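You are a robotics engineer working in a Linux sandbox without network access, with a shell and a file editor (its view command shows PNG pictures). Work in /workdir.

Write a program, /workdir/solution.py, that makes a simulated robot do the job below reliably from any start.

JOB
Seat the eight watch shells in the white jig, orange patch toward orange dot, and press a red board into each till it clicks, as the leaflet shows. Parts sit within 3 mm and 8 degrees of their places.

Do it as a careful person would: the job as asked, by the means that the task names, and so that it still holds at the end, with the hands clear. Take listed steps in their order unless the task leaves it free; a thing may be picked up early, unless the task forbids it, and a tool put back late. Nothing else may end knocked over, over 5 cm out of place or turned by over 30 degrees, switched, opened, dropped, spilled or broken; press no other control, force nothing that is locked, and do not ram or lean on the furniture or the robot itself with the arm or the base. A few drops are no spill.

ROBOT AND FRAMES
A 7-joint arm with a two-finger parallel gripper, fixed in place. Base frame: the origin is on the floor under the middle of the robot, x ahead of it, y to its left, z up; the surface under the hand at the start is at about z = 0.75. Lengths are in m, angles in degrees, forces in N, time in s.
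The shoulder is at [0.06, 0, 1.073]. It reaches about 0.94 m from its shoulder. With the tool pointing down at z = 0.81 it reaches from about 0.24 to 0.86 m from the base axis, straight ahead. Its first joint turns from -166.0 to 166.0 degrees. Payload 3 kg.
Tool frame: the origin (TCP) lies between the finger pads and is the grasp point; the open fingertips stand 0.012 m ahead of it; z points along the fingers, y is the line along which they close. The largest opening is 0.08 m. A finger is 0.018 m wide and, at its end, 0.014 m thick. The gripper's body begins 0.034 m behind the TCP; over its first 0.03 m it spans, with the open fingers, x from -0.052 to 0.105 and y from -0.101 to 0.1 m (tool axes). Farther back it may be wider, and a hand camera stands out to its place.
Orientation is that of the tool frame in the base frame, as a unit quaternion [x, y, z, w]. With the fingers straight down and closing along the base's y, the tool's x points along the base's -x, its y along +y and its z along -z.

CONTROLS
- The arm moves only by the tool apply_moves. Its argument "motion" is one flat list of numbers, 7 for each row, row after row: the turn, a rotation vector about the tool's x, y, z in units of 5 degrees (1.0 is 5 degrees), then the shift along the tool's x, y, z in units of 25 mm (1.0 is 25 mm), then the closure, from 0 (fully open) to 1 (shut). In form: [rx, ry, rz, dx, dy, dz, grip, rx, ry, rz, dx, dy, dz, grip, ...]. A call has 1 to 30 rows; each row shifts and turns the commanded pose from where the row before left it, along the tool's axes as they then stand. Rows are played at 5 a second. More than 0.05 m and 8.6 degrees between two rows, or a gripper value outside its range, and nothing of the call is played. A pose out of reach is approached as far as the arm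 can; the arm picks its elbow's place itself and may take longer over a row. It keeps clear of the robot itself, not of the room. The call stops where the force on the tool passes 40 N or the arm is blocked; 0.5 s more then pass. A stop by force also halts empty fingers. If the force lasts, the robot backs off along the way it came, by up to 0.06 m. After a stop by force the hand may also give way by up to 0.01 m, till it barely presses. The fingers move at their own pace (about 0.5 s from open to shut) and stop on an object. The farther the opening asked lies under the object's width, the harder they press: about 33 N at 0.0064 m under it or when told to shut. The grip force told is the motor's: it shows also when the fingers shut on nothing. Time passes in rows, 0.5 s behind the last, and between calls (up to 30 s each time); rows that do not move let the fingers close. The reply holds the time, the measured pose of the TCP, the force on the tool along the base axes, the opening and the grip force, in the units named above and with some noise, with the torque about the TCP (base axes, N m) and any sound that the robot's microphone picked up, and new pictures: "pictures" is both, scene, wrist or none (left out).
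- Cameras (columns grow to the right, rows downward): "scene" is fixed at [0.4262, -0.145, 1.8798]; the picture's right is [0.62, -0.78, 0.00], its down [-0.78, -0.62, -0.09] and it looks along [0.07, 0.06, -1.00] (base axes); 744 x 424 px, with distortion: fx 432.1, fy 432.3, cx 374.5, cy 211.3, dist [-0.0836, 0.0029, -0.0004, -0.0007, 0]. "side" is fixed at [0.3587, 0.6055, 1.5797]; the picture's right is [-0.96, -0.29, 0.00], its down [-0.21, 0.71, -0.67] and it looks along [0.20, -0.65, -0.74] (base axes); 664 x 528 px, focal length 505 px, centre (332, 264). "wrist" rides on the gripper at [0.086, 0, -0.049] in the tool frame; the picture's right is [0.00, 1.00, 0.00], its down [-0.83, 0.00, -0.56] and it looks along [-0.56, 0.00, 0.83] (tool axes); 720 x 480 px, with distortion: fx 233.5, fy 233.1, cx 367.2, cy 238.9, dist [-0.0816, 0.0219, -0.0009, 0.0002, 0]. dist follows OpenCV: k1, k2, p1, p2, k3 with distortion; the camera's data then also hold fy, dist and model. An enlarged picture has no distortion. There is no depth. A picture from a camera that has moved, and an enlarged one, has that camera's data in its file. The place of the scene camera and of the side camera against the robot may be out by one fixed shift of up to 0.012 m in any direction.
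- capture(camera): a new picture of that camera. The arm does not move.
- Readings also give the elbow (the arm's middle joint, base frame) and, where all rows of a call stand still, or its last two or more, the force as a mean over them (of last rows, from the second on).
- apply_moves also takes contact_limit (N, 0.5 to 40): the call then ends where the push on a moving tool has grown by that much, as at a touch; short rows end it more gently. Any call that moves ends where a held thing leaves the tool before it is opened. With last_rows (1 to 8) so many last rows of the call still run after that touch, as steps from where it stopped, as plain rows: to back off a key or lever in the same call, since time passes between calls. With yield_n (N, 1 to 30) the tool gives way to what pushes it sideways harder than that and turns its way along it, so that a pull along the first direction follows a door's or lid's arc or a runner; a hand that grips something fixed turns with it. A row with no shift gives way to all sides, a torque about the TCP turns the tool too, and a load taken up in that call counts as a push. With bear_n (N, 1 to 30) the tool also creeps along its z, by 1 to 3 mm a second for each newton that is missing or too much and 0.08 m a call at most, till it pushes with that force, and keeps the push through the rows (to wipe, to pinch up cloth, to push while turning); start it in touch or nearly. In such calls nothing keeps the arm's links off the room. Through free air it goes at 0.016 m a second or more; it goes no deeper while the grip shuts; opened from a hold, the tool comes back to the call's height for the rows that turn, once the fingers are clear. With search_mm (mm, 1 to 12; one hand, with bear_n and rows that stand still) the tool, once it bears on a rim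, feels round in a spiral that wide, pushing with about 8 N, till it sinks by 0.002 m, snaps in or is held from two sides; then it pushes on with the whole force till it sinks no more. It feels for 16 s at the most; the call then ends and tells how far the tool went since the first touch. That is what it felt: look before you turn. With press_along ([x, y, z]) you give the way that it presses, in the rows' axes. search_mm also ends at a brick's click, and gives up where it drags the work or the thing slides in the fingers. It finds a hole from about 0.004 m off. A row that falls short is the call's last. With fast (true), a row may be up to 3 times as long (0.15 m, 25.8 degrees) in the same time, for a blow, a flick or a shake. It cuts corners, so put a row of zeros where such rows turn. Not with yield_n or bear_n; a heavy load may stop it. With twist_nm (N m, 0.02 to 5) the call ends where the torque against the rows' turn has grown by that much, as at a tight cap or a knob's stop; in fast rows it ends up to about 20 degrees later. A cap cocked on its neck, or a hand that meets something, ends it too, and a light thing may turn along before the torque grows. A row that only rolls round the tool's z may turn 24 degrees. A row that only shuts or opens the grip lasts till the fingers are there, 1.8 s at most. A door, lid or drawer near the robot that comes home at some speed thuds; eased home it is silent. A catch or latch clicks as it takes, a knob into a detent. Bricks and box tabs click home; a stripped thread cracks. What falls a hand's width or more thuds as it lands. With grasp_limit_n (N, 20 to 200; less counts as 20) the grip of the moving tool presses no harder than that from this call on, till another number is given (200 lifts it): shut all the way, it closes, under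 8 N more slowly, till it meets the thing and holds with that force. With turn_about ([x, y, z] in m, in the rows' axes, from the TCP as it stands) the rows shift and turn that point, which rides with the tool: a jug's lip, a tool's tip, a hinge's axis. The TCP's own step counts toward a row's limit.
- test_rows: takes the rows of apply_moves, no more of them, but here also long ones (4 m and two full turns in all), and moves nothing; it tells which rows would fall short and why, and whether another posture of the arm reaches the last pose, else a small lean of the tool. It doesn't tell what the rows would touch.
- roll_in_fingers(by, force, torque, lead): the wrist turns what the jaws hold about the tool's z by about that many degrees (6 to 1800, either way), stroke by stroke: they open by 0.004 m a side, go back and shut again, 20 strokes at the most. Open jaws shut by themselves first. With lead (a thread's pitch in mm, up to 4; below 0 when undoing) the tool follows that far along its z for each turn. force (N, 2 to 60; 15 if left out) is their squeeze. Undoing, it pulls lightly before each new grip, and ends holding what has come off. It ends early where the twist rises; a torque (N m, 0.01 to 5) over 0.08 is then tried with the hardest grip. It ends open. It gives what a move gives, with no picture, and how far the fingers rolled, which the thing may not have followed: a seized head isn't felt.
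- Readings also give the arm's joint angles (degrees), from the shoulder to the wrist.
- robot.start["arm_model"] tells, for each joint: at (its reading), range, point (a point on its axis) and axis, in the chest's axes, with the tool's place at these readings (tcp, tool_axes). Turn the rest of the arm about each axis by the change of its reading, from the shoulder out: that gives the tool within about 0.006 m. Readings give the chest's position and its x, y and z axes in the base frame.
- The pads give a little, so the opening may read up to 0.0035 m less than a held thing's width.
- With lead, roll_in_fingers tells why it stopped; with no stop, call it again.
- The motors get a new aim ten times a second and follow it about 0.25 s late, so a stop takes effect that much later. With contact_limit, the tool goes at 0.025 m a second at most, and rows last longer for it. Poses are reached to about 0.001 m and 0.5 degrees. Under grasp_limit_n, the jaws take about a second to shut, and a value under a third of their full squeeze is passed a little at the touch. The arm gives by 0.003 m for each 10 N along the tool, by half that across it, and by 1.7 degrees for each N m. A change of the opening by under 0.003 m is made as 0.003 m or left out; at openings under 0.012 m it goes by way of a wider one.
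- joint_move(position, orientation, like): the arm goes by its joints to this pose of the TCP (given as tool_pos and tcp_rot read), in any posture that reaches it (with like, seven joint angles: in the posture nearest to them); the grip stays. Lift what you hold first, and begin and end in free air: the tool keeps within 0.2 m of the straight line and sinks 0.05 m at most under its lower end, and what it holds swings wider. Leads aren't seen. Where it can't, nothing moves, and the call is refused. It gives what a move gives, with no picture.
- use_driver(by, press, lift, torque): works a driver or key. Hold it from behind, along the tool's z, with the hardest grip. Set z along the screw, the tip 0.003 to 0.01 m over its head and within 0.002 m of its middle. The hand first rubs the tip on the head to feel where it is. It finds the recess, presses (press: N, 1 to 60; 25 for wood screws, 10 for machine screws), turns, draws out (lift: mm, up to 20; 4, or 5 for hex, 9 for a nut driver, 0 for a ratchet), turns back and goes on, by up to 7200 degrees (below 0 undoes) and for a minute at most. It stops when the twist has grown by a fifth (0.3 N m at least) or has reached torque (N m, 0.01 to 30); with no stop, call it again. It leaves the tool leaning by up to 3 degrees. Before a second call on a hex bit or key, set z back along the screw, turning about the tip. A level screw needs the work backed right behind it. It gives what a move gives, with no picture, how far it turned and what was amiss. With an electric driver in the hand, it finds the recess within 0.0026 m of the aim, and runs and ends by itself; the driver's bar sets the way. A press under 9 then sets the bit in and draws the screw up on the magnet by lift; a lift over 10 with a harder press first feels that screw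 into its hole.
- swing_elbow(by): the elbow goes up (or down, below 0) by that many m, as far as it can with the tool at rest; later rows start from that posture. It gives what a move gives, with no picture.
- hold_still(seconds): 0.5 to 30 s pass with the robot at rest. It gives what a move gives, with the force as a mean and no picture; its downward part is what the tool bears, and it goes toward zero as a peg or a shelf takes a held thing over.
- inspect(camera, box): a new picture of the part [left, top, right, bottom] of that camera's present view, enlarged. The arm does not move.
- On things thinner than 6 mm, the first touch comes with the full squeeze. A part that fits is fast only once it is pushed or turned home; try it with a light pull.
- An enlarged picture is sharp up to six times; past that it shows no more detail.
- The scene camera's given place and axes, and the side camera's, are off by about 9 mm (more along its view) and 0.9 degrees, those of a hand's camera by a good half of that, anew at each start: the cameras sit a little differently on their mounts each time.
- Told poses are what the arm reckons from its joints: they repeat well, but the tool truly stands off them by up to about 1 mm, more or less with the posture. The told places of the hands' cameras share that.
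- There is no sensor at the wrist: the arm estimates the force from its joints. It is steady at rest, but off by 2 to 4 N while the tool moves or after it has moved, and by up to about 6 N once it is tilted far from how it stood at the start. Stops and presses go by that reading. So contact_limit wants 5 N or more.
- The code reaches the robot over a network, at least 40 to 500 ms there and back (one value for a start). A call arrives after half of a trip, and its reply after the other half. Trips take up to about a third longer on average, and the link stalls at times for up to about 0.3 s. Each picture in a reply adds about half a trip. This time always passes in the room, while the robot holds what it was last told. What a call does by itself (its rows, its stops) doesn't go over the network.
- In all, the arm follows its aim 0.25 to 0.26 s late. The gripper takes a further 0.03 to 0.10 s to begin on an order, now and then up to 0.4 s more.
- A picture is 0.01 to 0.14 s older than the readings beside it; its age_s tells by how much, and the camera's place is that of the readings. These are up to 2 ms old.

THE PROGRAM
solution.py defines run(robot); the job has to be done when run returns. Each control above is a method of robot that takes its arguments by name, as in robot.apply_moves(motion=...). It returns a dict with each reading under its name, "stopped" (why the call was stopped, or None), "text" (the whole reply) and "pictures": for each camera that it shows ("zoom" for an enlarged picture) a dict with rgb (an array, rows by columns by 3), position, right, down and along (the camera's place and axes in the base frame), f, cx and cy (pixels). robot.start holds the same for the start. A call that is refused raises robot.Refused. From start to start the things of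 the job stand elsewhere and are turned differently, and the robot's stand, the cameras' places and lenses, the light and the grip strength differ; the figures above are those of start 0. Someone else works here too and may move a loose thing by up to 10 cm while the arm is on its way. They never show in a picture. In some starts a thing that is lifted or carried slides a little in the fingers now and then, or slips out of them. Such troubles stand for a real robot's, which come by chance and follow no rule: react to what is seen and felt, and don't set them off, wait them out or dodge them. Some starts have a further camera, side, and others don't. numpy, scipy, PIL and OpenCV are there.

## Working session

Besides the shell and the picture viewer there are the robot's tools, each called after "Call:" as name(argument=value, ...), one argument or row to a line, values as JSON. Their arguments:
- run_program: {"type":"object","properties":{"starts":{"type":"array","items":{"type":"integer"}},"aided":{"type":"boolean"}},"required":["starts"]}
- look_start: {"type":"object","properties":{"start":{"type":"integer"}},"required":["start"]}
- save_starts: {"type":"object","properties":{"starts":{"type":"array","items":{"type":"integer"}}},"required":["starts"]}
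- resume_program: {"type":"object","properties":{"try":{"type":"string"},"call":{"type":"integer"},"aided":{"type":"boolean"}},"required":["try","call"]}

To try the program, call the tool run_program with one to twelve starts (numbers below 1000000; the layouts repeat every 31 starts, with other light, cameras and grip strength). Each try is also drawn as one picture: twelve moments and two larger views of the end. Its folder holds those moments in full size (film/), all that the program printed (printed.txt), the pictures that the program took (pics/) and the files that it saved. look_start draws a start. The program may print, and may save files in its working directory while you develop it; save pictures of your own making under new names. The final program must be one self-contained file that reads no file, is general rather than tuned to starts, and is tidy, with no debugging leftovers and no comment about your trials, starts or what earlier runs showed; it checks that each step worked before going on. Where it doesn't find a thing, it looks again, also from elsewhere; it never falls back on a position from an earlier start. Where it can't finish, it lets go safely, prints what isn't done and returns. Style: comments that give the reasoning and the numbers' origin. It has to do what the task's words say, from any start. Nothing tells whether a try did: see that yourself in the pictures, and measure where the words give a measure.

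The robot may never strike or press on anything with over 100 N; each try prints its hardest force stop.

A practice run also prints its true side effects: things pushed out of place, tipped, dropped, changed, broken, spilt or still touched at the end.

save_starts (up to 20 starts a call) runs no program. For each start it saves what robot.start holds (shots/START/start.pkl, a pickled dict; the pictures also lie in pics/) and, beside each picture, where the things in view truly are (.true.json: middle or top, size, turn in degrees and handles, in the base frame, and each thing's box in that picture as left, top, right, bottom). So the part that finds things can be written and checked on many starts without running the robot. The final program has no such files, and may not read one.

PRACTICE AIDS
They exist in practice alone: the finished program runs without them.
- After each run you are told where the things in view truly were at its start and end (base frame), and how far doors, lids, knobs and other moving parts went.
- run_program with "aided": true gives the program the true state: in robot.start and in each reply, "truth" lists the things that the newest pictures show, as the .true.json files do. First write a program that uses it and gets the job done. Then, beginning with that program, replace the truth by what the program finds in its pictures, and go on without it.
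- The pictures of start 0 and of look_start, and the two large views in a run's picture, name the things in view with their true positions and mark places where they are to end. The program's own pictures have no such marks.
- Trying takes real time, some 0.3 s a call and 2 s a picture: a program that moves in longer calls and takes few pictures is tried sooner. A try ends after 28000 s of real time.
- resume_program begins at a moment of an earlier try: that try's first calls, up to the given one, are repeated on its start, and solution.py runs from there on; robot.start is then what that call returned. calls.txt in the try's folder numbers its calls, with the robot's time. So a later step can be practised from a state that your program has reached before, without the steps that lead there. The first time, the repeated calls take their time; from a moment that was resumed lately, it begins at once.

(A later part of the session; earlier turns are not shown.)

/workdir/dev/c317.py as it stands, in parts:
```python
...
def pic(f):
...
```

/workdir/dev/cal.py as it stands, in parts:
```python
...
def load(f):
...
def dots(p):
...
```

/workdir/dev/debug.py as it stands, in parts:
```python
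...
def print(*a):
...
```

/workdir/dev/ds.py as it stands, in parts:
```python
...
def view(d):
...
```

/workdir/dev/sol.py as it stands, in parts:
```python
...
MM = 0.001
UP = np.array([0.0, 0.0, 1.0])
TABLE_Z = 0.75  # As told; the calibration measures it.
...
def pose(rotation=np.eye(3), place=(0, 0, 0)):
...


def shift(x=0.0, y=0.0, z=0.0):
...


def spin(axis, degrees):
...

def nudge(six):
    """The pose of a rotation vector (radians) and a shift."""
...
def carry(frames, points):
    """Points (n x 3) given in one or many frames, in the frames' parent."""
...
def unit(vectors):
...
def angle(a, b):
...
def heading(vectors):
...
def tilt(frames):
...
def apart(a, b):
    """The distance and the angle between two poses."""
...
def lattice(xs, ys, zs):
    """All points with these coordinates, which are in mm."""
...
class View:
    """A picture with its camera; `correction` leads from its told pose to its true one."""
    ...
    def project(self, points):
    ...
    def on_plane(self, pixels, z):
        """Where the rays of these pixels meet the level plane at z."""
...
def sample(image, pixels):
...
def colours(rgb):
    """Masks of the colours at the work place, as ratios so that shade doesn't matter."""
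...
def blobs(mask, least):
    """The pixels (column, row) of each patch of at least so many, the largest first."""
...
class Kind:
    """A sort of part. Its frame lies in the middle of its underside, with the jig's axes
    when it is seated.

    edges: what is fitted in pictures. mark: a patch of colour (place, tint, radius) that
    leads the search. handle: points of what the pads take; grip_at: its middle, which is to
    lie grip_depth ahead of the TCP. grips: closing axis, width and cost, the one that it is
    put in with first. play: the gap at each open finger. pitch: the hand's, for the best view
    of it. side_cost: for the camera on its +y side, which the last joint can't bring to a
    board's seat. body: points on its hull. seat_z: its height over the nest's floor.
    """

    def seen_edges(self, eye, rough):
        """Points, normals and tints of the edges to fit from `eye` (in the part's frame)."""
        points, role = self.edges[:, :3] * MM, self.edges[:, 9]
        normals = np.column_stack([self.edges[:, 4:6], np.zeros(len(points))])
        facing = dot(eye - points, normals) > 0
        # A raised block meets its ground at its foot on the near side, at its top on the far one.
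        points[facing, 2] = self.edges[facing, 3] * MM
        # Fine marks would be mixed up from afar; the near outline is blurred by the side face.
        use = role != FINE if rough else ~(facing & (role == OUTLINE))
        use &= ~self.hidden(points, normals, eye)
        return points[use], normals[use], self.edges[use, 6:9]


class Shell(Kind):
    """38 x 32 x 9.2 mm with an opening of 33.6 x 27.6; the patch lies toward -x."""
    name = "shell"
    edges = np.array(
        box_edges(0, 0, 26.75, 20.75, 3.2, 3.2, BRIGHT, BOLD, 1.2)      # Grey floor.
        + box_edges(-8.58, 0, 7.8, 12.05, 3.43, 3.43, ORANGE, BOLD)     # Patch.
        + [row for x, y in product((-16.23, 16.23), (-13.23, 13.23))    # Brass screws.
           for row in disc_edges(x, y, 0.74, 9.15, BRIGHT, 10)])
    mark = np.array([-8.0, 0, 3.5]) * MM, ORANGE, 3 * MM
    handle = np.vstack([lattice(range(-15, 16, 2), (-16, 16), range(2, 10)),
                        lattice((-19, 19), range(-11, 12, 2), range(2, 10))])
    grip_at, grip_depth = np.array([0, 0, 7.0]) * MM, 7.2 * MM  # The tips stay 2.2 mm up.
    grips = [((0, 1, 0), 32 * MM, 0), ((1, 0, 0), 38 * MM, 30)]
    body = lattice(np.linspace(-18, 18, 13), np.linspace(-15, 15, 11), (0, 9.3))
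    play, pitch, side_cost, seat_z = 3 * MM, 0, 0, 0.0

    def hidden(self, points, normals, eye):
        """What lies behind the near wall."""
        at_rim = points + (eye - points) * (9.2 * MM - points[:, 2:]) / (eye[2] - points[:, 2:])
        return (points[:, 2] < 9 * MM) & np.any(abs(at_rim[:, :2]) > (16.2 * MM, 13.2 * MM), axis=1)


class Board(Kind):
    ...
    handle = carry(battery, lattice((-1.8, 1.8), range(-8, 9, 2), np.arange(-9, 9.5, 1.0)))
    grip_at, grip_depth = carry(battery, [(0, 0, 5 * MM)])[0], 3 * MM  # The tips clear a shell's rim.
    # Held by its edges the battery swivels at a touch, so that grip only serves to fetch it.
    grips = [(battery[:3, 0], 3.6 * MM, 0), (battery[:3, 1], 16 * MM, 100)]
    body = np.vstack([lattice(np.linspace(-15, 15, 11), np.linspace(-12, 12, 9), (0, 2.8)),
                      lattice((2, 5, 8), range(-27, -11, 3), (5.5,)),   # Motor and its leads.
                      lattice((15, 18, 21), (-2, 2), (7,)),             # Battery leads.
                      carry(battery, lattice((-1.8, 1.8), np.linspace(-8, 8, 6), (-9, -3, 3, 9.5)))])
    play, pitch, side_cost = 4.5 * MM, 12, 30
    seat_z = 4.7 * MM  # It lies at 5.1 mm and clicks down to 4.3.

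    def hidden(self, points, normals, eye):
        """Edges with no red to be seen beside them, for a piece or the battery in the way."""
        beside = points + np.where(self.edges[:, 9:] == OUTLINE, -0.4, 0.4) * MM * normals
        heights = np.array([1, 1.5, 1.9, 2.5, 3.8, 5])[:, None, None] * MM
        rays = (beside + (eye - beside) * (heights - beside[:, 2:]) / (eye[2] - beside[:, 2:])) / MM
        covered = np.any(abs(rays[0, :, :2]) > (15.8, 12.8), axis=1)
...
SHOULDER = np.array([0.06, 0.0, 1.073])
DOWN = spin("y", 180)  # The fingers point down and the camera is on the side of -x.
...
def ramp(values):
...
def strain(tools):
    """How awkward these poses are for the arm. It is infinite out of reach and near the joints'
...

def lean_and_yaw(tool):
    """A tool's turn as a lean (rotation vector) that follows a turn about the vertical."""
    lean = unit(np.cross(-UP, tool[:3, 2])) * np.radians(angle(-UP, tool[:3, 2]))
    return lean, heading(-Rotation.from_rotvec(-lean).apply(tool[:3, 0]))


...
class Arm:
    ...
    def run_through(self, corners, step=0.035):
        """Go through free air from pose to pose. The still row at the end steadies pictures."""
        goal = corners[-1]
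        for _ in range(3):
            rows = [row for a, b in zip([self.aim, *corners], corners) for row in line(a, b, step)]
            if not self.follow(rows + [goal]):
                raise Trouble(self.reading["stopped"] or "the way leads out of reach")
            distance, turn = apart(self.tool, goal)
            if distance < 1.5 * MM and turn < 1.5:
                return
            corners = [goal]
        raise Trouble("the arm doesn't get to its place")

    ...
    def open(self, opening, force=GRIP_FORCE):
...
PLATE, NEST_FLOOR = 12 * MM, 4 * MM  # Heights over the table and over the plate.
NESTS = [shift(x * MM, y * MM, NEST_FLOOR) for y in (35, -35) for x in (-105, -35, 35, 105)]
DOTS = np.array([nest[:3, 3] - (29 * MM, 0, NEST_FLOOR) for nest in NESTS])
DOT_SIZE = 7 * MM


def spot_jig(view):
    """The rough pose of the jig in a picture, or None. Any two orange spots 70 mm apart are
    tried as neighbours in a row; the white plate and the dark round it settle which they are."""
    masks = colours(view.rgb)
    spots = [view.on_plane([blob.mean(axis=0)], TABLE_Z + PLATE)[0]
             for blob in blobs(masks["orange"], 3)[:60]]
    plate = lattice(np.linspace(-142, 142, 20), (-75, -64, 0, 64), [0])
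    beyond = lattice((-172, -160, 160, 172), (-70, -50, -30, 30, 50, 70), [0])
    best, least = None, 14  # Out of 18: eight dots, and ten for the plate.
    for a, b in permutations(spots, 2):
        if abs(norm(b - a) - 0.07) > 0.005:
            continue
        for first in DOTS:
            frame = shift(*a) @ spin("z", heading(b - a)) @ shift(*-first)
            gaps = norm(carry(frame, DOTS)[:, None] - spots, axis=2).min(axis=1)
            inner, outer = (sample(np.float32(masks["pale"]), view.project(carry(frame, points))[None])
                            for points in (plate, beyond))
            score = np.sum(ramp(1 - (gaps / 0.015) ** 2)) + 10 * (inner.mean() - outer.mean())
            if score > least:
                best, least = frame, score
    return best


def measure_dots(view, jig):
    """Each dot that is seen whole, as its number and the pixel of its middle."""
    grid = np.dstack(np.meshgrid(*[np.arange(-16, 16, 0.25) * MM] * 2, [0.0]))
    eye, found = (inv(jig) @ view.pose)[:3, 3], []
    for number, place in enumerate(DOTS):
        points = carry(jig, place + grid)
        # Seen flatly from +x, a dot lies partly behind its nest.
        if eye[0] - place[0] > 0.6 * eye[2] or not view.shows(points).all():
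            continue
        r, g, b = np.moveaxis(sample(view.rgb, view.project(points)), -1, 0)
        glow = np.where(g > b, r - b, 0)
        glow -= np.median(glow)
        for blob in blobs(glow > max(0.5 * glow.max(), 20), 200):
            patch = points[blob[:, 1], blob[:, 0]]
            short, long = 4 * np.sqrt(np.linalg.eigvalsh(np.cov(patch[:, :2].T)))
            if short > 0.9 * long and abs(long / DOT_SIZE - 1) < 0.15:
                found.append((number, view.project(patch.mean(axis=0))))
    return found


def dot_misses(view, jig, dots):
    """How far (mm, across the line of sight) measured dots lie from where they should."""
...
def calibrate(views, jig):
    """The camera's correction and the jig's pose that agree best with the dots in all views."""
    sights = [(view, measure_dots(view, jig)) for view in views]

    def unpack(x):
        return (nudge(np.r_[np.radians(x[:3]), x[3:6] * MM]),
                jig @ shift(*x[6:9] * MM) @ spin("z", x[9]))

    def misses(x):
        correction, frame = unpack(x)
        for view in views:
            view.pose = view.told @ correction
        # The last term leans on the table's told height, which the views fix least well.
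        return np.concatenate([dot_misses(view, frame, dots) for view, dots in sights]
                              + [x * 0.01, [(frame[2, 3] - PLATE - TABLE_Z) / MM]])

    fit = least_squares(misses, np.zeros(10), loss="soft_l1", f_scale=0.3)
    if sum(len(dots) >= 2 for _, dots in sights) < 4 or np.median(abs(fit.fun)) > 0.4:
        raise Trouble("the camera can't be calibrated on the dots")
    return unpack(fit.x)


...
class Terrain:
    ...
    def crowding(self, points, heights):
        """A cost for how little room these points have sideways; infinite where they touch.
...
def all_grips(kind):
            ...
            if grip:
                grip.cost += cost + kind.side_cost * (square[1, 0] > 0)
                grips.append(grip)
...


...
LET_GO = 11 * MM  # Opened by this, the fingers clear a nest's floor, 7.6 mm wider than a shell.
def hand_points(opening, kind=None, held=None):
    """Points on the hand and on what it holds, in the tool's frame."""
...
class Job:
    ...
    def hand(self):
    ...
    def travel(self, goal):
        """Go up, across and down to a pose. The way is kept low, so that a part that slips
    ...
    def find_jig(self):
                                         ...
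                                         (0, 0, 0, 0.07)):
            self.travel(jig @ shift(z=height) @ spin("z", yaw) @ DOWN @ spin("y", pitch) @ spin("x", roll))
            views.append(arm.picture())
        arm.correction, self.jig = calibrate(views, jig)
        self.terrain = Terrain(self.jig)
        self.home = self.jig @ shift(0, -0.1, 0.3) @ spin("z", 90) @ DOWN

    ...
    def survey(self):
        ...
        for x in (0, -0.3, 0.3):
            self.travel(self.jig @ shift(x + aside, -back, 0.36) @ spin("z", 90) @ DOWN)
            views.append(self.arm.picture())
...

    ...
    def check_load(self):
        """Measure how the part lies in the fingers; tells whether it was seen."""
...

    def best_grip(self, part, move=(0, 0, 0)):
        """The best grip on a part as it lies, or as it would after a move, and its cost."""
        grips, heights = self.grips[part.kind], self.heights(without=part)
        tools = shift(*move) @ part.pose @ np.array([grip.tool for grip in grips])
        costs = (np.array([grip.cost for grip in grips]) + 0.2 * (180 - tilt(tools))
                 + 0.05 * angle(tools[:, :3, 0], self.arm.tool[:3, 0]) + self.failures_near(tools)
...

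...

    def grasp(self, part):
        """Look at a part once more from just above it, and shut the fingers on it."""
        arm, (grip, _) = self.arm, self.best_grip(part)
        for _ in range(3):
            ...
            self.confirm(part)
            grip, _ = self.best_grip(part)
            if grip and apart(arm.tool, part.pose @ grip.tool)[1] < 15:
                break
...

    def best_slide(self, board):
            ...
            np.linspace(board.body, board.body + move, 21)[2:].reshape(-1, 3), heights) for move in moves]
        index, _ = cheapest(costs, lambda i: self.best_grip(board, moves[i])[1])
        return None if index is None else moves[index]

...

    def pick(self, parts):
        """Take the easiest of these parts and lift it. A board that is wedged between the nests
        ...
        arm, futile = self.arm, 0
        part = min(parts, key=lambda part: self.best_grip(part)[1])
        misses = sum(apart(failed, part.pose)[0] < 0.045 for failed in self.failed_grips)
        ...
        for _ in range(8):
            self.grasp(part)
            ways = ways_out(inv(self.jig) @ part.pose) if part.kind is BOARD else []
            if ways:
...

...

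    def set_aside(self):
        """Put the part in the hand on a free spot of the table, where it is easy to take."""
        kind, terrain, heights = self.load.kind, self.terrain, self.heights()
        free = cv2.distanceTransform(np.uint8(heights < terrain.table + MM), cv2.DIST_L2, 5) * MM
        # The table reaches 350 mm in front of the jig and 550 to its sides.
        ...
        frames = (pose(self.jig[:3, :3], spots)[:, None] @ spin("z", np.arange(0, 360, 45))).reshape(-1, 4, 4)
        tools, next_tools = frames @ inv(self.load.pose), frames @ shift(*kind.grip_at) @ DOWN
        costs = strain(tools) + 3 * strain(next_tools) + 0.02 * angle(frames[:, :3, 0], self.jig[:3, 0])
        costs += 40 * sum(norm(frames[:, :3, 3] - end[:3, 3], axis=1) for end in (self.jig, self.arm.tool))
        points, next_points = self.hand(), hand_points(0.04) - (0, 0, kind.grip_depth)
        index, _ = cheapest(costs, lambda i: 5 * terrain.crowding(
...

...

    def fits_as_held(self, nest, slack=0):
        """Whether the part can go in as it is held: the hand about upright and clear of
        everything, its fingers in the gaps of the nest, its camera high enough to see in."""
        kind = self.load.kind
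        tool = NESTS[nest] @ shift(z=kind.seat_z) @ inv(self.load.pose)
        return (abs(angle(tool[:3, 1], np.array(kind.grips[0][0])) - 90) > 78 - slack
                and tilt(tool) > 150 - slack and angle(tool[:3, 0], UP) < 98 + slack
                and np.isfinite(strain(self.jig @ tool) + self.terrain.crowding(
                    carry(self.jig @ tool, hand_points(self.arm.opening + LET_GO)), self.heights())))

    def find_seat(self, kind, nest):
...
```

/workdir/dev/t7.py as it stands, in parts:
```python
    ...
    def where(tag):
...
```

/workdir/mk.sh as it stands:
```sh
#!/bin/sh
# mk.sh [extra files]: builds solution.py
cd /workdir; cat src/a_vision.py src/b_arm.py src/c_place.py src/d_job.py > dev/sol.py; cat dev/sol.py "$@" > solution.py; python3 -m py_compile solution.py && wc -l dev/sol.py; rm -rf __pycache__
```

```bash
cd /workdir && cat > dev/ed9.py <<'EOF'
def sub(path, old, new):
    s = open(path).read(); assert s.count(old) == 1, (path, old, s.count(old)); open(path, 'w').write(s.replace(old, new))
A, B, C, D = ('src/%s.py' % n for n in ('a_vision', 'b_arm', 'c_place', 'd_job'))

# --- the seat decides the grip
sub(A, '''    of it. side_cost: for the camera on its +y side, which the last joint can't bring to a
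    board's seat. body: points on its hull. seat_z: its height over the nest's floor.''',
'''    of it. body: points on its hull. seat_z: its height over the nest's floor.''')
sub(A, 'play, pitch, side_cost, seat_z = 3 * MM, 0, 0, 0.0', 'play, pitch, seat_z = 3 * MM, 0, 0.0')
sub(A, 'play, pitch, side_cost = 4.5 * MM, 12, 30', 'play, pitch = 4.5 * MM, 12')
sub(C, 'grip.cost += cost + kind.side_cost * (square[1, 0] > 0)', 'grip.cost += cost')

sub(B, '''def lean_and_yaw(tool):''', '''def handy(tool):
    """A pose to look from, drawn toward the shoulder and turned as far as the arm needs."""
    inward = unit((SHOULDER - tool[:3, 3]) * (1, 1, 0))
    pulls, turns = np.array(list(product(np.arange(0, 0.3, 0.01), range(-40, 41, 10)))).T
    tools = pose(spin("z", turns)[:, :3, :3] @ tool[:3, :3], tool[:3, 3] + np.outer(pulls, inward))
    return tools[np.argmin(strain(tools) + 300 * pulls + abs(turns))]


def lean_and_yaw(tool):''')
sub(D, '''            self.travel(jig @ shift(z=height) @ spin("z", yaw) @ DOWN @ spin("y", pitch) @ spin("x", roll))
''', '''            turn = spin("z", yaw) @ DOWN @ spin("y", pitch) @ spin("x", roll)
            self.travel(handy(jig @ shift(z=height) @ turn))
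''')
sub(D, 'self.home = self.jig @ shift(0, -0.1, 0.3) @ spin("z", 90) @ DOWN', 'self.home = handy(self.jig @ shift(0, -0.1, 0.3) @ spin("z", 90) @ DOWN)')
sub(D, 'self.travel(self.jig @ shift(x + aside, -back, 0.36) @ spin("z", 90) @ DOWN)', 'self.travel(handy(self.jig @ shift(x + aside, -back, 0.36) @ spin("z", 90) @ DOWN))')

sub(D, '''    def best_grip(self, part, move=(0, 0, 0)):
        """The best grip on a part as it lies, or as it would after a move, and its cost."""
''', '''    def best_grip(self, part, later=0, move=(0, 0, 0)):
        """The best grip on a part as it lies, or as it would after a move, and its cost.
        `later` is what each grip will cost once the part is lifted."""
''')
sub(D, 'costs = (np.array([grip.cost for grip in grips]) + 0.2 * (180 - tilt(tools))', 'costs = (np.array([grip.cost for grip in grips]) + later + 0.2 * (180 - tilt(tools))')
sub(D, '''    def grasp(self, part):''', '''    def grasp(self, part, later):''')
sub(D, 'arm, (grip, _) = self.arm, self.best_grip(part)', 'arm, (grip, _) = self.arm, self.best_grip(part, later)')
sub(D, '            grip, _ = self.best_grip(part)\n', '            grip, _ = self.best_grip(part, later)\n')
sub(D, 'self.best_grip(board, moves[i])[1]', 'self.best_grip(board, move=moves[i])[1]')
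sub(D, 'def pick(self, parts):', 'def pick(self, parts, later=0):')
sub(D, 'key=lambda part: self.best_grip(part)[1])', 'key=lambda part: self.best_grip(part, later)[1])')
sub(D, 'self.grasp(part)\n', 'self.grasp(part, later)\n')

sub(D, '''    def set_aside(self):
        """Put the part in the hand on a free spot of the table, where it is easy to take."""
        kind, terrain, heights = self.load.kind, self.terrain, self.heights()
''', '''    def set_aside(self, nest=0):
        """Put the part in the hand on a free spot of the table, where it is easy to take with
        the grip that suits that nest best."""
        kind, terrain, heights = self.load.kind, self.terrain, self.heights()
        grips = self.grips[kind]
        grip = grips[np.argmin([grip.cost for grip in grips] + self.grip_costs_at(kind, nest))]
''')
sub(D, 'frames @ inv(self.load.pose), frames @ shift(*kind.grip_at) @ DOWN', 'frames @ inv(self.load.pose), frames @ grip.tool')
sub(D, 'self.hand(), hand_points(0.04) - (0, 0, kind.grip_depth)', 'self.hand(), hand_points(grip.opening)')

sub(D, '''    def fits_as_held(self, nest, slack=0):
        """Whether the part can go in as it is held: the hand about upright and clear of
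        everything, its fingers in the gaps of the nest, its camera high enough to see in."""
        kind = self.load.kind
        tool = NESTS[nest] @ shift(z=kind.seat_z) @ inv(self.load.pose)
        return (abs(angle(tool[:3, 1], np.array(kind.grips[0][0])) - 90) > 78 - slack
                and tilt(tool) > 150 - slack and angle(tool[:3, 0], UP) < 98 + slack
                and np.isfinite(strain(self.jig @ tool) + self.terrain.crowding(
                    carry(self.jig @ tool, hand_points(self.arm.opening + LET_GO)), self.heights())))
''', '''    def seat_costs(self, kind, nest, holds, slack):
        """The strain of putting a part into a nest, for each way to hold it. It is infinite unless
        the hand is about upright and clear of everything, its fingers in the gaps of the nest,
        and its camera high enough to see in; `slack` widens these angles."""
        (axis, width, _), heights = kind.grips[0], self.heights()
        tools = self.jig @ NESTS[nest] @ shift(z=kind.seat_z) @ inv(holds)
        fitting = ((abs(angle(tools[:, :3, 1], self.jig[:3, :3] @ axis) - 90) > 78 - slack)
                   & (tilt(tools) > 150 - slack) & (angle(tools[:, :3, 0], UP) < 98 + slack))
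        fitting[fitting] = [np.isfinite(self.terrain.crowding(points, heights))
                            for points in carry(tools[fitting], hand_points(width + LET_GO))]
        return np.where(fitting, strain(tools), np.inf)

    def grip_costs_at(self, kind, nest):
        """The same for each grip, with room for the degree or two that a part turns in the jaws."""
        holds, which = np.unique([grip.held.round(6) for grip in self.grips[kind]], axis=0, return_inverse=True)
        return self.seat_costs(kind, nest, holds, -1.5)[which.ravel()]

    def fits_as_held(self, nest, slack=0):
        return np.isfinite(self.seat_costs(self.load.kind, nest, self.load.pose[None], slack)[0])
''')
sub(D, '''            for _ in range(3):
                self.pick(choice)
                if self.check_load() and self.fits_as_held(nest):
                    break
                choice = [self.set_aside()]
''', '''            # Taking it anew costs as much as a grip with 2 mm of room; a second time, far more.
            for detour in (45, 250, 250):
                self.pick(choice, np.minimum(self.grip_costs_at(kind, nest), detour))
                if self.check_load() and self.fits_as_held(nest):
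                    break
                choice = [self.set_aside(nest)]
''')

# --- the dots are sought more widely before the camera is calibrated
sub(C, '''def measure_dots(view, jig):
    """Each dot that is seen whole, as its number and the pixel of its middle."""
    grid = np.dstack(np.meshgrid(*[np.arange(-16, 16, 0.25) * MM] * 2, [0.0]))
''', '''def measure_dots(view, jig, within=16):
    """Each dot that is seen whole within so many mm of its place: its number and middle pixel."""
    grid = np.dstack(np.meshgrid(*[np.arange(-within, within, 0.25) * MM] * 2, [0.0]))
''')
EOF
python3 dev/ed9.py && ./mk.sh && cat > dev/call.py <<'EOF'
import sys, glob
sys.path.insert(0, 'dev')
from c317 import *
sets = []
for d in sorted(glob.glob('runs/03[89]_*') + glob.glob('runs/027_*')):
    fs = sorted(glob.glob(d + '/pics/0[0-6]?_wrist.png'))[1:25]
    for k in range(3 if d.endswith('039_start317') else 1): sets.append((d, fs[8*k:8*k+8]))
if __name__ == '__main__':
  for d, g in sets:
    jig = spot_jig(View(pic(g[0])))
    if jig is None: print(d, 'no jig in first'); continue
    views = [View(pic(f)) for f in g[1:]]
    out = []
    for w in (16, 22, 28):
        ds = [measure_dots(v, jig, w) for v in views]
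        out.append([len(x) for x in ds])
    worst = max(np.abs(carry(inv(jig), v.on_plane([p], jig[2,3]))[0] - DOTS[n]).max() for v, x in zip(views, ds) for n, p in x) * 1000
    print(d, *out, 'worst %.1f' % worst)
EOF
python3 dev/call.py
```

```text
1579 dev/sol.py
runs/027_start0 [6, 6, 6, 4, 6, 8, 6] [6, 6, 6, 4, 6, 8, 6] [6, 6, 6, 4, 6, 8, 6] worst 10.4
runs/027_start1 [6, 6, 6, 4, 6, 8, 6] [6, 6, 6, 4, 6, 8, 6] [6, 6, 6, 4, 6, 8, 6] worst 3.2
runs/027_start12 [5, 5, 5, 3, 5, 7, 5] [5, 5, 5, 3, 5, 7, 4] [5, 5, 5, 3, 5, 7, 4] worst 6.7
runs/027_start13 [6, 6, 6, 4, 6, 0, 0] [6, 6, 6, 4, 6, 8, 2] [6, 6, 6, 4, 6, 8, 4] worst 19.9
runs/027_start14 [6, 6, 6, 4, 6, 8, 5] [6, 6, 6, 4, 6, 8, 5] [6, 6, 6, 4, 6, 8, 5] worst 9.1
runs/027_start15 [6, 6, 6, 4, 6, 8, 6] [6, 6, 6, 4, 6, 8, 6] [6, 6, 6, 4, 6, 8, 6] worst 3.4
runs/027_start2 [3, 5, 0, 2, 5, 5, 1] [3, 5, 5, 2, 5, 5, 3] [3, 5, 5, 2, 5, 5, 3] worst 16.2
runs/027_start3 [5, 4, 0, 4, 2, 3, 2] [5, 3, 3, 3, 2, 3, 2] [4, 3, 3, 3, 2, 3, 2] worst 10.7
runs/027_start33 [5, 4, 3, 0, 5, 7, 5] [5, 5, 5, 3, 5, 7, 5] [5, 5, 5, 3, 5, 7, 5] worst 18.6
runs/027_start36 [6, 6, 6, 4, 6, 8, 5] [6, 6, 6, 4, 6, 8, 5] [6, 6, 6, 4, 6, 8, 5] worst 11.3
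runs/027_start39 [5, 5, 5, 3, 5, 7, 4] [5, 5, 5, 3, 5, 7, 4] [5, 5, 5, 3, 5, 7, 4] worst 6.0
runs/027_start8 [5, 5, 5, 3, 5, 7, 5] [5, 5, 5, 3, 5, 7, 5] [5, 5, 5, 3, 5, 7, 5] worst 5.3
runs/038_start16 [6, 6, 6, 4, 6, 8, 6] [6, 6, 6, 4, 6, 8, 6] [6, 6, 6, 4, 6, 8, 6] worst 10.4
runs/038_start17 [5, 4, 2, 0, 2, 2, 2] [5, 6, 2, 3, 3, 4, 4] [5, 6, 2, 3, 3, 4, 4] worst 19.9
runs/038_start18 [6, 6, 6, 4, 6, 8, 5] [6, 6, 6, 4, 6, 8, 5] [6, 6, 6, 4, 6, 8, 5] worst 10.5
runs/038_start19 [6, 6, 6, 4, 6, 8, 6] [6, 6, 6, 4, 6, 8, 5] [6, 6, 6, 4, 6, 8, 5] worst 9.1
runs/038_start20 [6, 6, 6, 4, 6, 7, 4] [6, 6, 6, 4, 6, 7, 4] [6, 6, 6, 4, 6, 7, 4] worst 12.5
runs/038_start21 [5, 6, 6, 4, 6, 8, 6] [5, 6, 6, 4, 6, 8, 6] [5, 6, 6, 4, 6, 8, 6] worst 6.0
runs/038_start22 [6, 6, 6, 4, 6, 8, 6] [6, 6, 6, 4, 6, 8, 6] [6, 6, 6, 4, 6, 8, 6] worst 6.4
runs/038_start23 [6, 6, 6, 4, 6, 8, 6] [6, 6, 6, 4, 6, 8, 6] [6, 6, 6, 4, 6, 8, 6] worst 13.4
runs/038_start24 [6, 6, 4, 1, 6, 8, 6] [6, 6, 6, 4, 6, 8, 6] [6, 6, 6, 4, 6, 8, 6] worst 15.7
runs/038_start25 [6, 6, 6, 4, 6, 8, 6] [6, 6, 6, 4, 6, 8, 6] [6, 6, 6, 4, 6, 8, 6] worst 9.0
runs/038_start26 [6, 6, 6, 3, 6, 7, 4] [6, 6, 6, 3, 6, 7, 4] [5, 6, 6, 3, 6, 7, 3] worst 10.2
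runs/038_start27 [6, 6, 6, 4, 5, 8, 4] [6, 6, 6, 4, 5, 8, 4] [6, 6, 6, 4, 5, 8, 4] worst 6.3
runs/039_start28 [6, 6, 6, 4, 6, 8, 6] [6, 6, 6, 4, 6, 8, 6] [6, 6, 6, 4, 6, 8, 6] worst 13.2
runs/039_start29 [6, 6, 6, 4, 6, 8, 6] [6, 6, 6, 4, 6, 8, 6] [6, 6, 6, 4, 6, 8, 6] worst 6.8
runs/039_start30 [6, 6, 6, 4, 6, 8, 5] [6, 6, 6, 4, 5, 8, 5] [6, 6, 6, 4, 6, 8, 6] worst 8.0
runs/039_start311 [6, 6, 6, 4, 6, 8, 4] [6, 6, 6, 4, 6, 8, 4] [6, 6, 6, 4, 6, 8, 4] worst 4.6
runs/039_start312 [5, 5, 5, 3, 5, 7, 5] [5, 5, 5, 3, 5, 7, 5] [5, 5, 5, 3, 5, 7, 5] worst 9.3
runs/039_start313 [6, 6, 5, 3, 6, 8, 2] [6, 6, 6, 4, 6, 8, 6] [6, 6, 6, 4, 6, 8, 6] worst 16.1
runs/039_start315 [6, 6, 6, 4, 6, 8, 5] [6, 6, 6, 4, 6, 8, 5] [6, 6, 6, 4, 6, 8, 5] worst 7.6
runs/039_start316 [5, 6, 6, 4, 6, 8, 4] [5, 6, 6, 4, 6, 8, 4] [5, 6, 6, 4, 6, 8, 4] worst 2.6
runs/039_start317 [1, 0, 1, 1, 2, 4, 1] [2, 0, 1, 1, 2, 4, 1] [2, 1, 1, 1, 2, 4, 1] worst 10.5
runs/039_start317 [3, 1, 3, 1, 1, 2, 1] [3, 2, 3, 1, 1, 2, 1] [3, 1, 3, 1, 1, 2, 1] worst 11.8
runs/039_start317 [1, 2, 2, 1, 2, 3, 2] [1, 2, 2, 1, 2, 3, 2] [1, 2, 2, 1, 2, 3, 2] worst 11.9
runs/039_start318 [5, 2, 2, 0, 3, 4, 4] [5, 2, 3, 0, 3, 4, 4] [5, 2, 3, 1, 3, 4, 4] worst 20.0
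runs/039_start319 [6, 6, 6, 4, 6, 8, 6] [6, 6, 6, 4, 6, 8, 6] [6, 6, 6, 4, 6, 8, 6] worst 8.5
runs/039_start320 [6, 6, 6, 4, 6, 6, 2] [6, 6, 6, 4, 6, 8, 6] [6, 6, 6, 4, 6, 8, 4] worst 14.9
```

```bash
cd /workdir && cat > dev/cv.py <<'EOF'
import sys
sys.path.insert(0, 'dev')
from call import *
rows = []
for name, vi in (('039_start317', 1), ('039_start317', 4), ('039_start317', 6), ('039_start318', 1), ('038_start17', 2), ('027_start3', 4), ('039_start29', 4)):
    d, g = next(s for s in sets if s[0].endswith(name))
    jig = spot_jig(View(pic(g[0]))); view = View(pic(g[1 + vi]))
    grid = np.dstack(np.meshgrid(*[np.arange(-20, 20, 0.25) * MM] * 2, [0.0]))
    row = []; info = []
    for place in DOTS:
        points = carry(jig, place + grid); im = sample(view.rgb, view.project(points)); row.append(im)
        r, g_, b = np.moveaxis(im, -1, 0); glow = np.where(g_ > b, r - b, 0); glow -= np.median(glow)
        for blob in blobs(glow > max(0.5 * glow.max(), 20), 200)[:1]:
            patch = points[blob[:, 1], blob[:, 0]]
            info.append(tuple((4000 * np.sqrt(np.linalg.eigvalsh(np.cov(patch[:, :2].T)))).round(1).tolist()))
    print(name, vi, info); rows.append(np.hstack(row))
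Image.fromarray(np.uint8(np.vstack(rows))).save('dev/dots.png')
EOF
python3 dev/cv.py
```

```text
039_start317 1 [(5.7, 7.0), (5.4, 6.0), (5.4, 5.7), (5.4, 5.7), (5.4, 6.0), (5.6, 5.7), (5.7, 5.8), (5.8, 5.9)]
039_start317 4 [(5.5, 6.4), (5.6, 6.1), (5.4, 6.0), (5.4, 6.0), (5.6, 5.8), (5.7, 5.9), (5.7, 5.7), (5.6, 5.8)]
039_start317 6 [(5.9, 6.0), (5.5, 5.7), (5.3, 6.3), (5.9, 5.9), (5.6, 5.7), (5.4, 6.2)]
039_start318 1 [(5.3, 6.7), (5.6, 6.2), (5.8, 5.9), (5.6, 5.9), (5.4, 6.0), (5.8, 6.0), (6.0, 6.0), (4.2, 16.7)]
038_start17 2 [(5.6, 5.9), (5.8, 5.8), (5.8, 6.0), (5.9, 5.9), (5.7, 5.9), (5.8, 5.9), (5.9, 6.0), (5.8, 5.9)]
027_start3 4 [(5.6, 6.5), (5.6, 5.8), (5.6, 5.7), (5.4, 5.8), (5.7, 6.1), (5.9, 6.0), (5.8, 6.0), (5.8, 5.9)]
039_start29 4 [(6.1, 6.5), (6.0, 6.2), (5.9, 6.1), (5.9, 6.3), (6.2, 6.4), (6.2, 6.3), (6.3, 6.3), (6.3, 6.6)]
```

View /workdir/dev/dots.png

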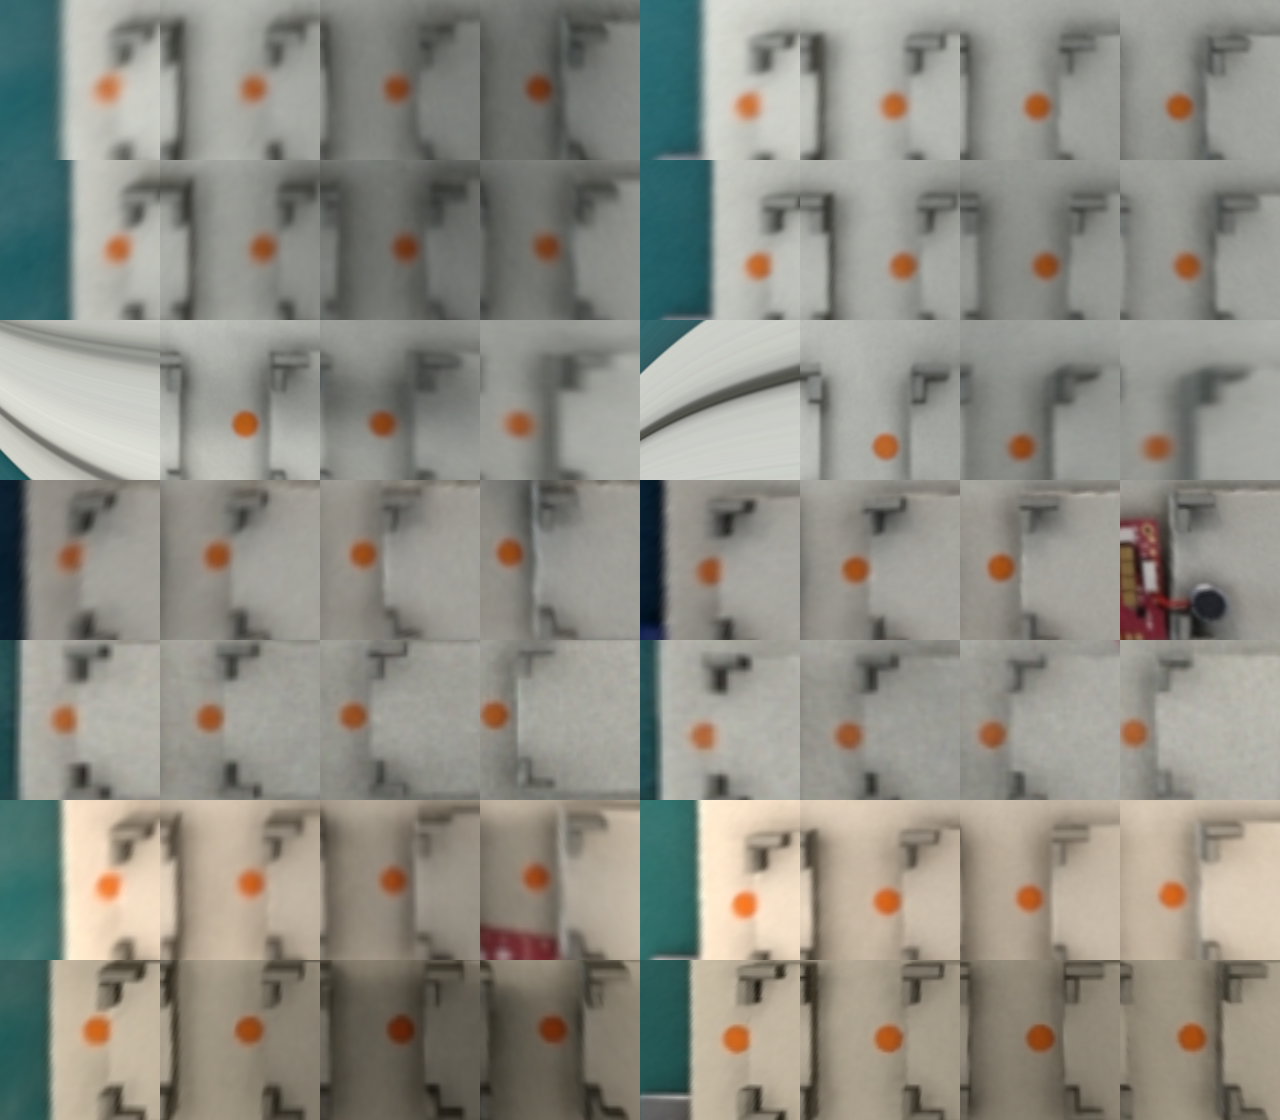

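```bash
cd /workdir && python3 - <<'EOF'
import sys; sys.path.insert(0,'dev')
exec(open('dev/ed9.py').read().split('# --- the seat')[0])
sub(C, 'DOT_SIZE = 7 * MM', 'DOT_SIZE = 6 * MM')
sub(C, '''            if short > 0.9 * long and abs(long / DOT_SIZE - 1) < 0.15:
''', '''            # A camera that is 20 mm off changes the size by up to a fifth.
            if short > 0.9 * long and abs(long / DOT_SIZE - 1) < 0.25:
''')
sub(C, '''    sights = [(view, measure_dots(view, jig)) for view in views]
''', '''    # From opposite sides, the camera's error shifts the dots by twice its size.
    sights = [(view, measure_dots(view, jig, within=30)) for view in views]
''')
EOF
./mk.sh && cat > dev/cw.py <<'EOF'
import sys
sys.path.insert(0, 'dev')
from call import *
sizes = []
grid = np.dstack(np.meshgrid(*[np.arange(-10, 10, 0.25) * MM] * 2, [0.0]))
rng = np.random.default_rng(0)
for d, g in sets:
    jig0 = spot_jig(View(pic(g[0]))); views = [View(pic(f)) for f in g[1:]]
    n0 = [len(measure_dots(v, jig0, 30)) for v in views]
    corr, jig = calibrate(views, jig0)
    m = np.concatenate([dot_misses(v, jig, measure_dots(v, jig)) for v in views])
    for v in views:
        for n, _ in measure_dots(v, jig):
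            points = carry(jig, DOTS[n] + grid); r, g_, b = np.moveaxis(sample(v.rgb, v.project(points)), -1, 0); glow = np.where(g_ > b, r - b, 0); glow -= np.median(glow)
            blob = blobs(glow > 0.5 * glow.max(), 200)[0]; sizes.append(4000 * np.sqrt(np.linalg.eigvalsh(np.cov(points[blob[:, 1], blob[:, 0]][:, :2].T))))
    # a further camera error on top of the real one
    ok = []
    for _ in range(3):
        E = nudge(np.r_[np.radians(0.3) * rng.normal(size=3), 0.004 * rng.normal(size=3)])
        vs = [View(pic(f)) for f in g]
        for v in vs: v.told = v.told @ E; v.pose = v.told
        j0 = spot_jig(vs[0])
        try: c2, j2 = calibrate(vs[1:], j0); ok.append(round(float(apart(j2, jig)[0]) * 1000, 2))
        except Exception as e: ok.append('FAIL')
    print(d[5:], n0, (corr[:3, 3] * 1000).round(1), (jig[:3, 3] * 1000).round(1), 'n %d sd %.2f' % (len(m) // 2, m.std()), ok)
print('dot size', np.median(sizes, 0), np.percentile(sizes, [1, 99], axis=0))
EOF
python3 dev/cw.py
```

```text
1581 dev/sol.py
027_start0 [6, 6, 6, 4, 6, 8, 6] [2.2 3.4 7.9] [609.9 -46.5 762.1] n 42 sd 0.15 [0.0, 0.01, 0.0]
027_start1 [6, 6, 6, 4, 6, 8, 6] [ 0.4 -1.6 -2.2] [610.1  53.  761.8] n 42 sd 0.07 [0.01, 0.0, 0.0]
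027_start12 [5, 5, 5, 3, 5, 7, 4] [ 2.3 -4.5  0.6] [609.7 -47.5 761.9] n 32 sd 0.10 [0.02, 0.0, 0.01]
027_start13 [6, 6, 6, 4, 6, 8, 4] [ 3.  -8.5  3.7] [659.2 152.1 761.5] n 38 sd 0.09 [0.0, 0.01, 0.02]
027_start14 [6, 6, 6, 4, 6, 8, 5] [-2.6  1.  -0.7] [610.3 -47.6 761.9] n 40 sd 0.09 [0.01, 0.02, 0.01]
027_start15 [6, 6, 6, 4, 6, 8, 6] [-0.7 -1.7  2.4] [610.3 103.  762.1] n 42 sd 0.07 [0.01, 0.01, 0.01]
027_start2 [5, 5, 5, 3, 5, 7, 4] [-8.9  5.1 -1.7] [660.1  53.9 762.2] n 33 sd 0.08 [0.02, 0.01, 0.0]
027_start3 [5, 6, 6, 4, 6, 8, 5] [  2.   -0.6 -13.2] [535.  469.  762.3] n 40 sd 0.12 [0.01, 0.0, 0.02]
027_start33 [5, 5, 5, 3, 5, 7, 5] [ 0.2 -2.8 -9.7] [659.2  54.3 762.7] n 33 sd 0.14 [0.01, 0.01, 0.02]
027_start36 [6, 6, 6, 4, 6, 8, 6] [ 3.4 -4.4 -3.9] [610.6   3.1 762.9] n 38 sd 0.12 [0.02, 0.01, 0.02]
027_start39 [5, 5, 5, 3, 5, 7, 4] [-1.5 -3.6  2.6] [660.6  53.2 762.6] n 34 sd 0.10 [0.01, 0.01, 0.02]
027_start8 [5, 5, 5, 3, 5, 7, 5] [-0.9 -1.1 -0.9] [660.2  53.3 762.3] n 35 sd 0.14 [0.01, 0.0, 0.05]
038_start16 [6, 6, 6, 4, 6, 8, 6] [-4.  -4.5  3.4] [609.5 153.2 761.9] n 40 sd 0.08 [0.02, 0.02, 0.01]
038_start17 [6, 6, 6, 4, 6, 8, 6] [  3.4  -0.3 -15. ] [610.4  53.3 762. ] n 40 sd 0.12 [0.11, 0.01, 0.01]
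038_start18 [6, 6, 6, 4, 6, 8, 5] [ 2.7 -6.9 -7.4] [609.7 153.1 762. ] n 42 sd 0.09 [0.01, 0.01, 0.01]
038_start19 [6, 6, 6, 4, 6, 8, 5] [-1.2 -4.7 -4.8] [535.5 468.4 762.2] n 42 sd 0.13 [0.01, 0.01, 0.02]
038_start20 [6, 6, 6, 4, 6, 8, 4] [ -3.1  -1.5 -10.3] [610.1 153.2 762.3] n 40 sd 0.10 [0.01, 0.02, 0.01]
038_start21 [5, 6, 6, 4, 6, 8, 6] [ 0.6 -0.5 -3.8] [610.    3.4 762.1] n 42 sd 0.09 [0.01, 0.02, 0.02]
038_start22 [6, 6, 6, 4, 6, 8, 6] [0.1 2.2 3.1] [610.9 153.  762.3] n 41 sd 0.08 [0.01, 0.0, 0.03]
038_start23 [6, 6, 6, 4, 6, 8, 6] [ 7.6 -0.4 -4.7] [660.1 -47.1 762. ] n 40 sd 0.11 [0.0, 0.01, 0.0]
038_start24 [6, 6, 6, 4, 6, 8, 6] [ 2.3 -2.4 -7.3] [710.1   2.9 762.3] n 40 sd 0.11 [0.02, 0.02, 0.01]
038_start25 [6, 6, 6, 4, 6, 8, 6] [1.  3.  2.4] [609.9 -46.6 762.2] n 42 sd 0.09 [0.01, 0.01, 0.01]
038_start26 [6, 6, 6, 3, 6, 8, 4] [-2.  -3.6 -6.1] [710.5 152.1 762.1] n 38 sd 0.07 [0.02, 0.03, 0.02]
038_start27 [6, 6, 6, 4, 5, 8, 4] [ 1.7 -2.1  6.3] [464.8 539.4 762.2] n 37 sd 0.07 [0.01, 'FAIL', 'FAIL']
039_start28 [6, 6, 6, 4, 6, 8, 6] [ 2.  -1.2  6.4] [ 103.6 -559.6  761.7] n 40 sd 0.10 [0.02, 0.02, 0.01]
039_start29 [6, 6, 6, 4, 6, 8, 6] [ 1.6 -1.7 -6.8] [610.   53.1 762. ] n 42 sd 0.10 [0.01, 0.03, 0.04]
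039_start30 [6, 6, 6, 4, 6, 8, 6] [ 1.8 -2.7 -5.1] [610.1 353.5 762.2] n 41 sd 0.08 [0.01, 0.04, 0.01]
039_start311 [6, 6, 6, 4, 6, 8, 4] [-0.9 -1.4  1. ] [610.2  53.  761.7] n 40 sd 0.07 [0.01, 0.01, 0.01]
039_start312 [5, 5, 5, 3, 5, 7, 5] [-2.7  1.5  5.2] [660.   51.9 761.9] n 34 sd 0.10 [0.01, 0.03, 0.01]
039_start313 [5, 6, 6, 4, 6, 8, 5] [-1.7 -9.4  5.1] [535.2 469.5 761.3] n 40 sd 0.12 [0.03, 0.03, 0.06]
039_start315 [6, 6, 6, 4, 6, 8, 5] [ 1.7 -2.9  7.4] [610.2   3.9 760.6] n 39 sd 0.16 [0.04, 0.0, 0.02]
039_start316 [5, 6, 6, 4, 6, 8, 4] [-0.9  0.   2. ] [610.5  53.4 762.3] n 39 sd 0.10 [0.01, 0.0, 0.01]
039_start317 [6, 6, 6, 4, 6, 8, 4] [ 0.   4.8 -9.6] [610.7 152.4 762.1] n 38 sd 0.07 [0.03, 0.01, 0.03]
039_start317 [6, 5, 6, 4, 5, 8, 4] [ 0.3  5.  -9.6] [610.7 152.4 762.2] n 38 sd 0.11 [0.02, 0.04, 0.02]
039_start317 [5, 5, 6, 4, 5, 8, 4] [ 0.4  5.  -9.8] [610.6 152.4 762.3] n 38 sd 0.09 [0.03, 0.02, 0.02]
039_start318 [5, 4, 5, 3, 5, 7, 4] [  1.2  -3.6 -12.9] [660.6  53.5 762.2] n 32 sd 0.08 [0.01, 0.01, 0.01]
039_start319 [6, 6, 6, 4, 6, 8, 6] [ 1.5 -0.1  1. ] [610.2 153.3 762.3] n 42 sd 0.08 [0.0, 0.0, 0.01]
039_start320 [6, 6, 6, 4, 6, 8, 4] [-4.1 -5.9  3. ] [610.  152.6 761.6] n 40 sd 0.09 [0.01, 0.01, 0.0]
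dot size [6.2478266  6.44651061] [[5.77605407 6.01443842]
 [6.73522199 6.8847164 ]]
```

```bash
cd /workdir && sed -i 's/^DOT_SIZE = 6 \* MM/DOT_SIZE = 6.4 * MM/' src/c_place.py && ./mk.sh && cat > dev/cx.py <<'EOF'
import sys
sys.path.insert(0, 'dev')
from call import *
d, g = next(s for s in sets if s[0].endswith('038_start27'))
rng = np.random.default_rng(1)
for _ in range(8):
    E = nudge(np.r_[np.radians(0.3) * rng.normal(size=3), 0.004 * rng.normal(size=3)])
    v = View(pic(g[0])); v.pose = v.told @ E
    j = spot_jig(v); print((E[:3,3]*1000).round(), None if j is None else (j[:3,3].round(3), heading(j[:3,0]).round()))
m = colours(v.rgb)
Image.fromarray(np.uint8(np.hstack([v.rgb, np.dstack([m['orange'], m['pale']*0.5, m['pale']*0.5]) * 255]))).save('dev/x.png')
EOF
python3 dev/cx.py
```

```text
1581 dev/sol.py
[-5.  4.  2.] (array([0.472, 0.541, 0.762]), np.float64(-45.0))
[1. 0. 2.] (array([0.465, 0.541, 0.762]), np.float64(-45.0))
[ 2.  0. -1.] (array([0.468, 0.543, 0.762]), np.float64(-45.0))
[-1.  5.  4.] (array([0.473, 0.546, 0.762]), np.float64(-45.0))
[-2.  1.  1.] (array([0.478, 0.543, 0.762]), np.float64(-45.0))
[8. 3. 3.] (array([0.461, 0.541, 0.762]), np.float64(-45.0))
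[ 0. -5. -3.] (array([0.467, 0.535, 0.762]), np.float64(-45.0))
[ 0.  0. -2.] (array([0.47 , 0.539, 0.762]), np.float64(-45.0))
```

View /workdir/dev/x.png

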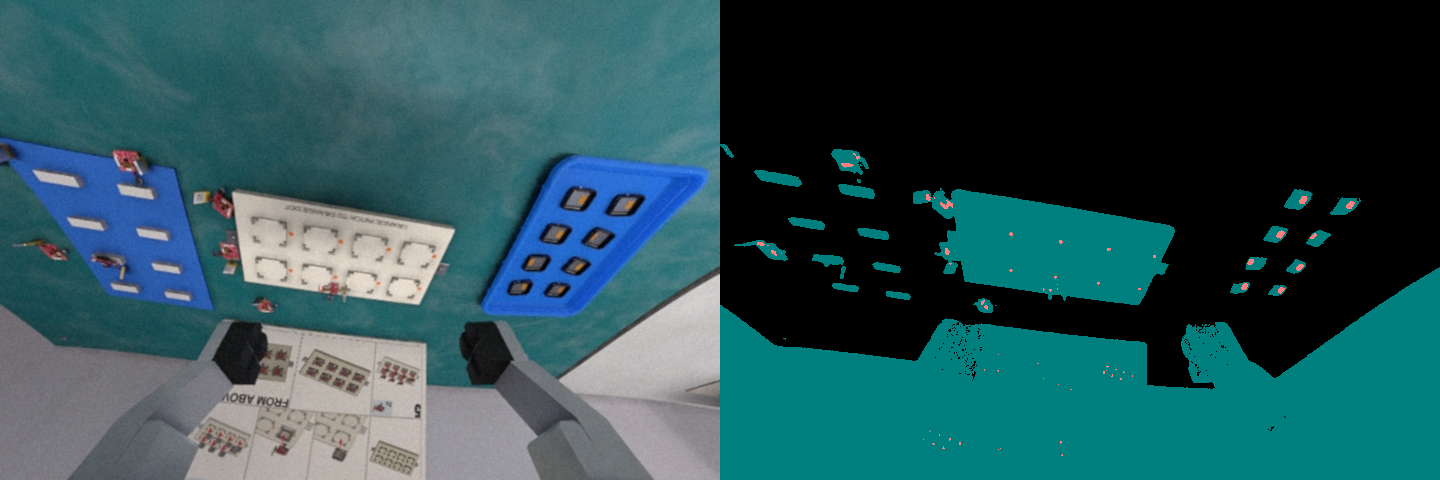

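```bash
cd /workdir && cat > dev/cx.py <<'EOF'
import sys
sys.path.insert(0, 'dev')
from call import *
d, g = next(s for s in sets if s[0].endswith('038_start27'))
rng = np.random.default_rng(1)
P = [pic(f) for f in g]
for _ in range(40):
    E = nudge(np.r_[np.radians(0.3) * rng.normal(size=3), 0.004 * rng.normal(size=3)])
    vs = [View(p) for p in P]
    for v in vs: v.told = v.told @ E; v.pose = v.told
    j = spot_jig(vs[0])
    if j is None: print((E[:3,3]*1000).round(), 'no jig'); continue
    try: calibrate(vs[1:], j)
    except Exception as e: print((E[:3,3]*1000).round(), repr(e), j[:3,3].round(3), heading(j[:3,0]).round())
print('done')
EOF
python3 dev/cx.py
```

```text
[-1.  4. -9.] no jig
[ 2. 10. -4.] no jig
[ 2. -2. -8.] no jig
done
```

```bash
cd /workdir && python3 - <<'EOF'
exec(open('dev/ed9.py').read().split('# --- the seat')[0])
s = open(C).read()
a, b = s.index('def spot_jig(view):'), s.index('def measure_dots(')
s = s[:a] + '''def spot_jig(view):
    """The rough pose of the jig in a picture, or None. Any two orange spots 70 mm apart are
    tried as neighbours in a row; the white plate and the dark round it settle which they are."""
    masks = colours(view.rgb)
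    pixels, pale = [blob.mean(axis=0) for blob in blobs(masks["orange"], 3)[:60]], np.float32(masks["pale"])
    plate = lattice(np.linspace(-142, 142, 20), (-75, -64, 0, 64), [0])
    beyond = lattice((-172, -160, 160, 172), (-70, -50, -30, 30, 50, 70), [0])
    best, least = None, 14  # Out of 18: eight dots, and ten for the plate.
    for error in (0, -0.012, 0.012):  # The camera may be off along its view, which changes all sizes.
        view.pose = view.told @ shift(z=error)
        spots = [view.on_plane([pixel], TABLE_Z + PLATE)[0] for pixel in pixels]
        pairs = [(a, b) for a, b in permutations(spots, 2) if abs(norm(b - a) - 0.07) < 0.005]
        for (a, b), first in product(pairs, DOTS):
            frame = shift(*a) @ spin("z", heading(b - a)) @ shift(*-first)
            gaps = norm(carry(frame, DOTS)[:, None] - spots, axis=2).min(axis=1)
            inner, outer = (sample(pale, view.project(carry(frame, points))[None]) for points in (plate, beyond))
            score = np.sum(ramp(1 - (gaps / 0.015) ** 2)) + 10 * (inner.mean() - outer.mean())
            if score > least:
                best, least = frame, score
    return best


''' + s[b:]
open(C, 'w').write(s)
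EOF
./mk.sh && cat > dev/cx.py <<'EOF'
import sys, time
sys.path.insert(0, 'dev')
from call import *
rng = np.random.default_rng(1); n = bad = 0; worst = 0; T = 0
for d, g in sets:
  P = [pic(f) for f in g]
  vs = [View(p) for p in P]; c0, j0 = calibrate(vs[1:], spot_jig(vs[0]))
  for _ in range(12 if d.endswith('start27') else 3):
    # the whole error: 0.5 degrees, 5 mm across and 10 mm along (each one sigma)
    E = c0 @ nudge(np.r_[np.radians(0.5) * rng.normal(size=3), (0.005, 0.005, 0.01) * rng.normal(size=3)])
    vs = [View(p) for p in P]
    for v in vs: v.told = v.told @ E; v.pose = v.told
    t = time.time(); j = spot_jig(vs[0]); T = max(T, time.time() - t); n += 1
    e = ((inv(c0) @ E)[:3,3]*1000).round()
    if j is None: print(d, e, 'no jig'); continue
    try: c, j2 = calibrate(vs[1:], j); worst = max(worst, apart(j2, j0)[0])
    except Exception as x: print(d, e, repr(x), j[:3,3].round(3), heading(j[:3,0]).round())
print('done', n, 'worst mm', worst * 1000, 'slowest', T)
EOF
python3 dev/cx.py
```

```text
1580 dev/sol.py
done 123 worst mm 0.09058841597968263 slowest 0.3781440258026123
```

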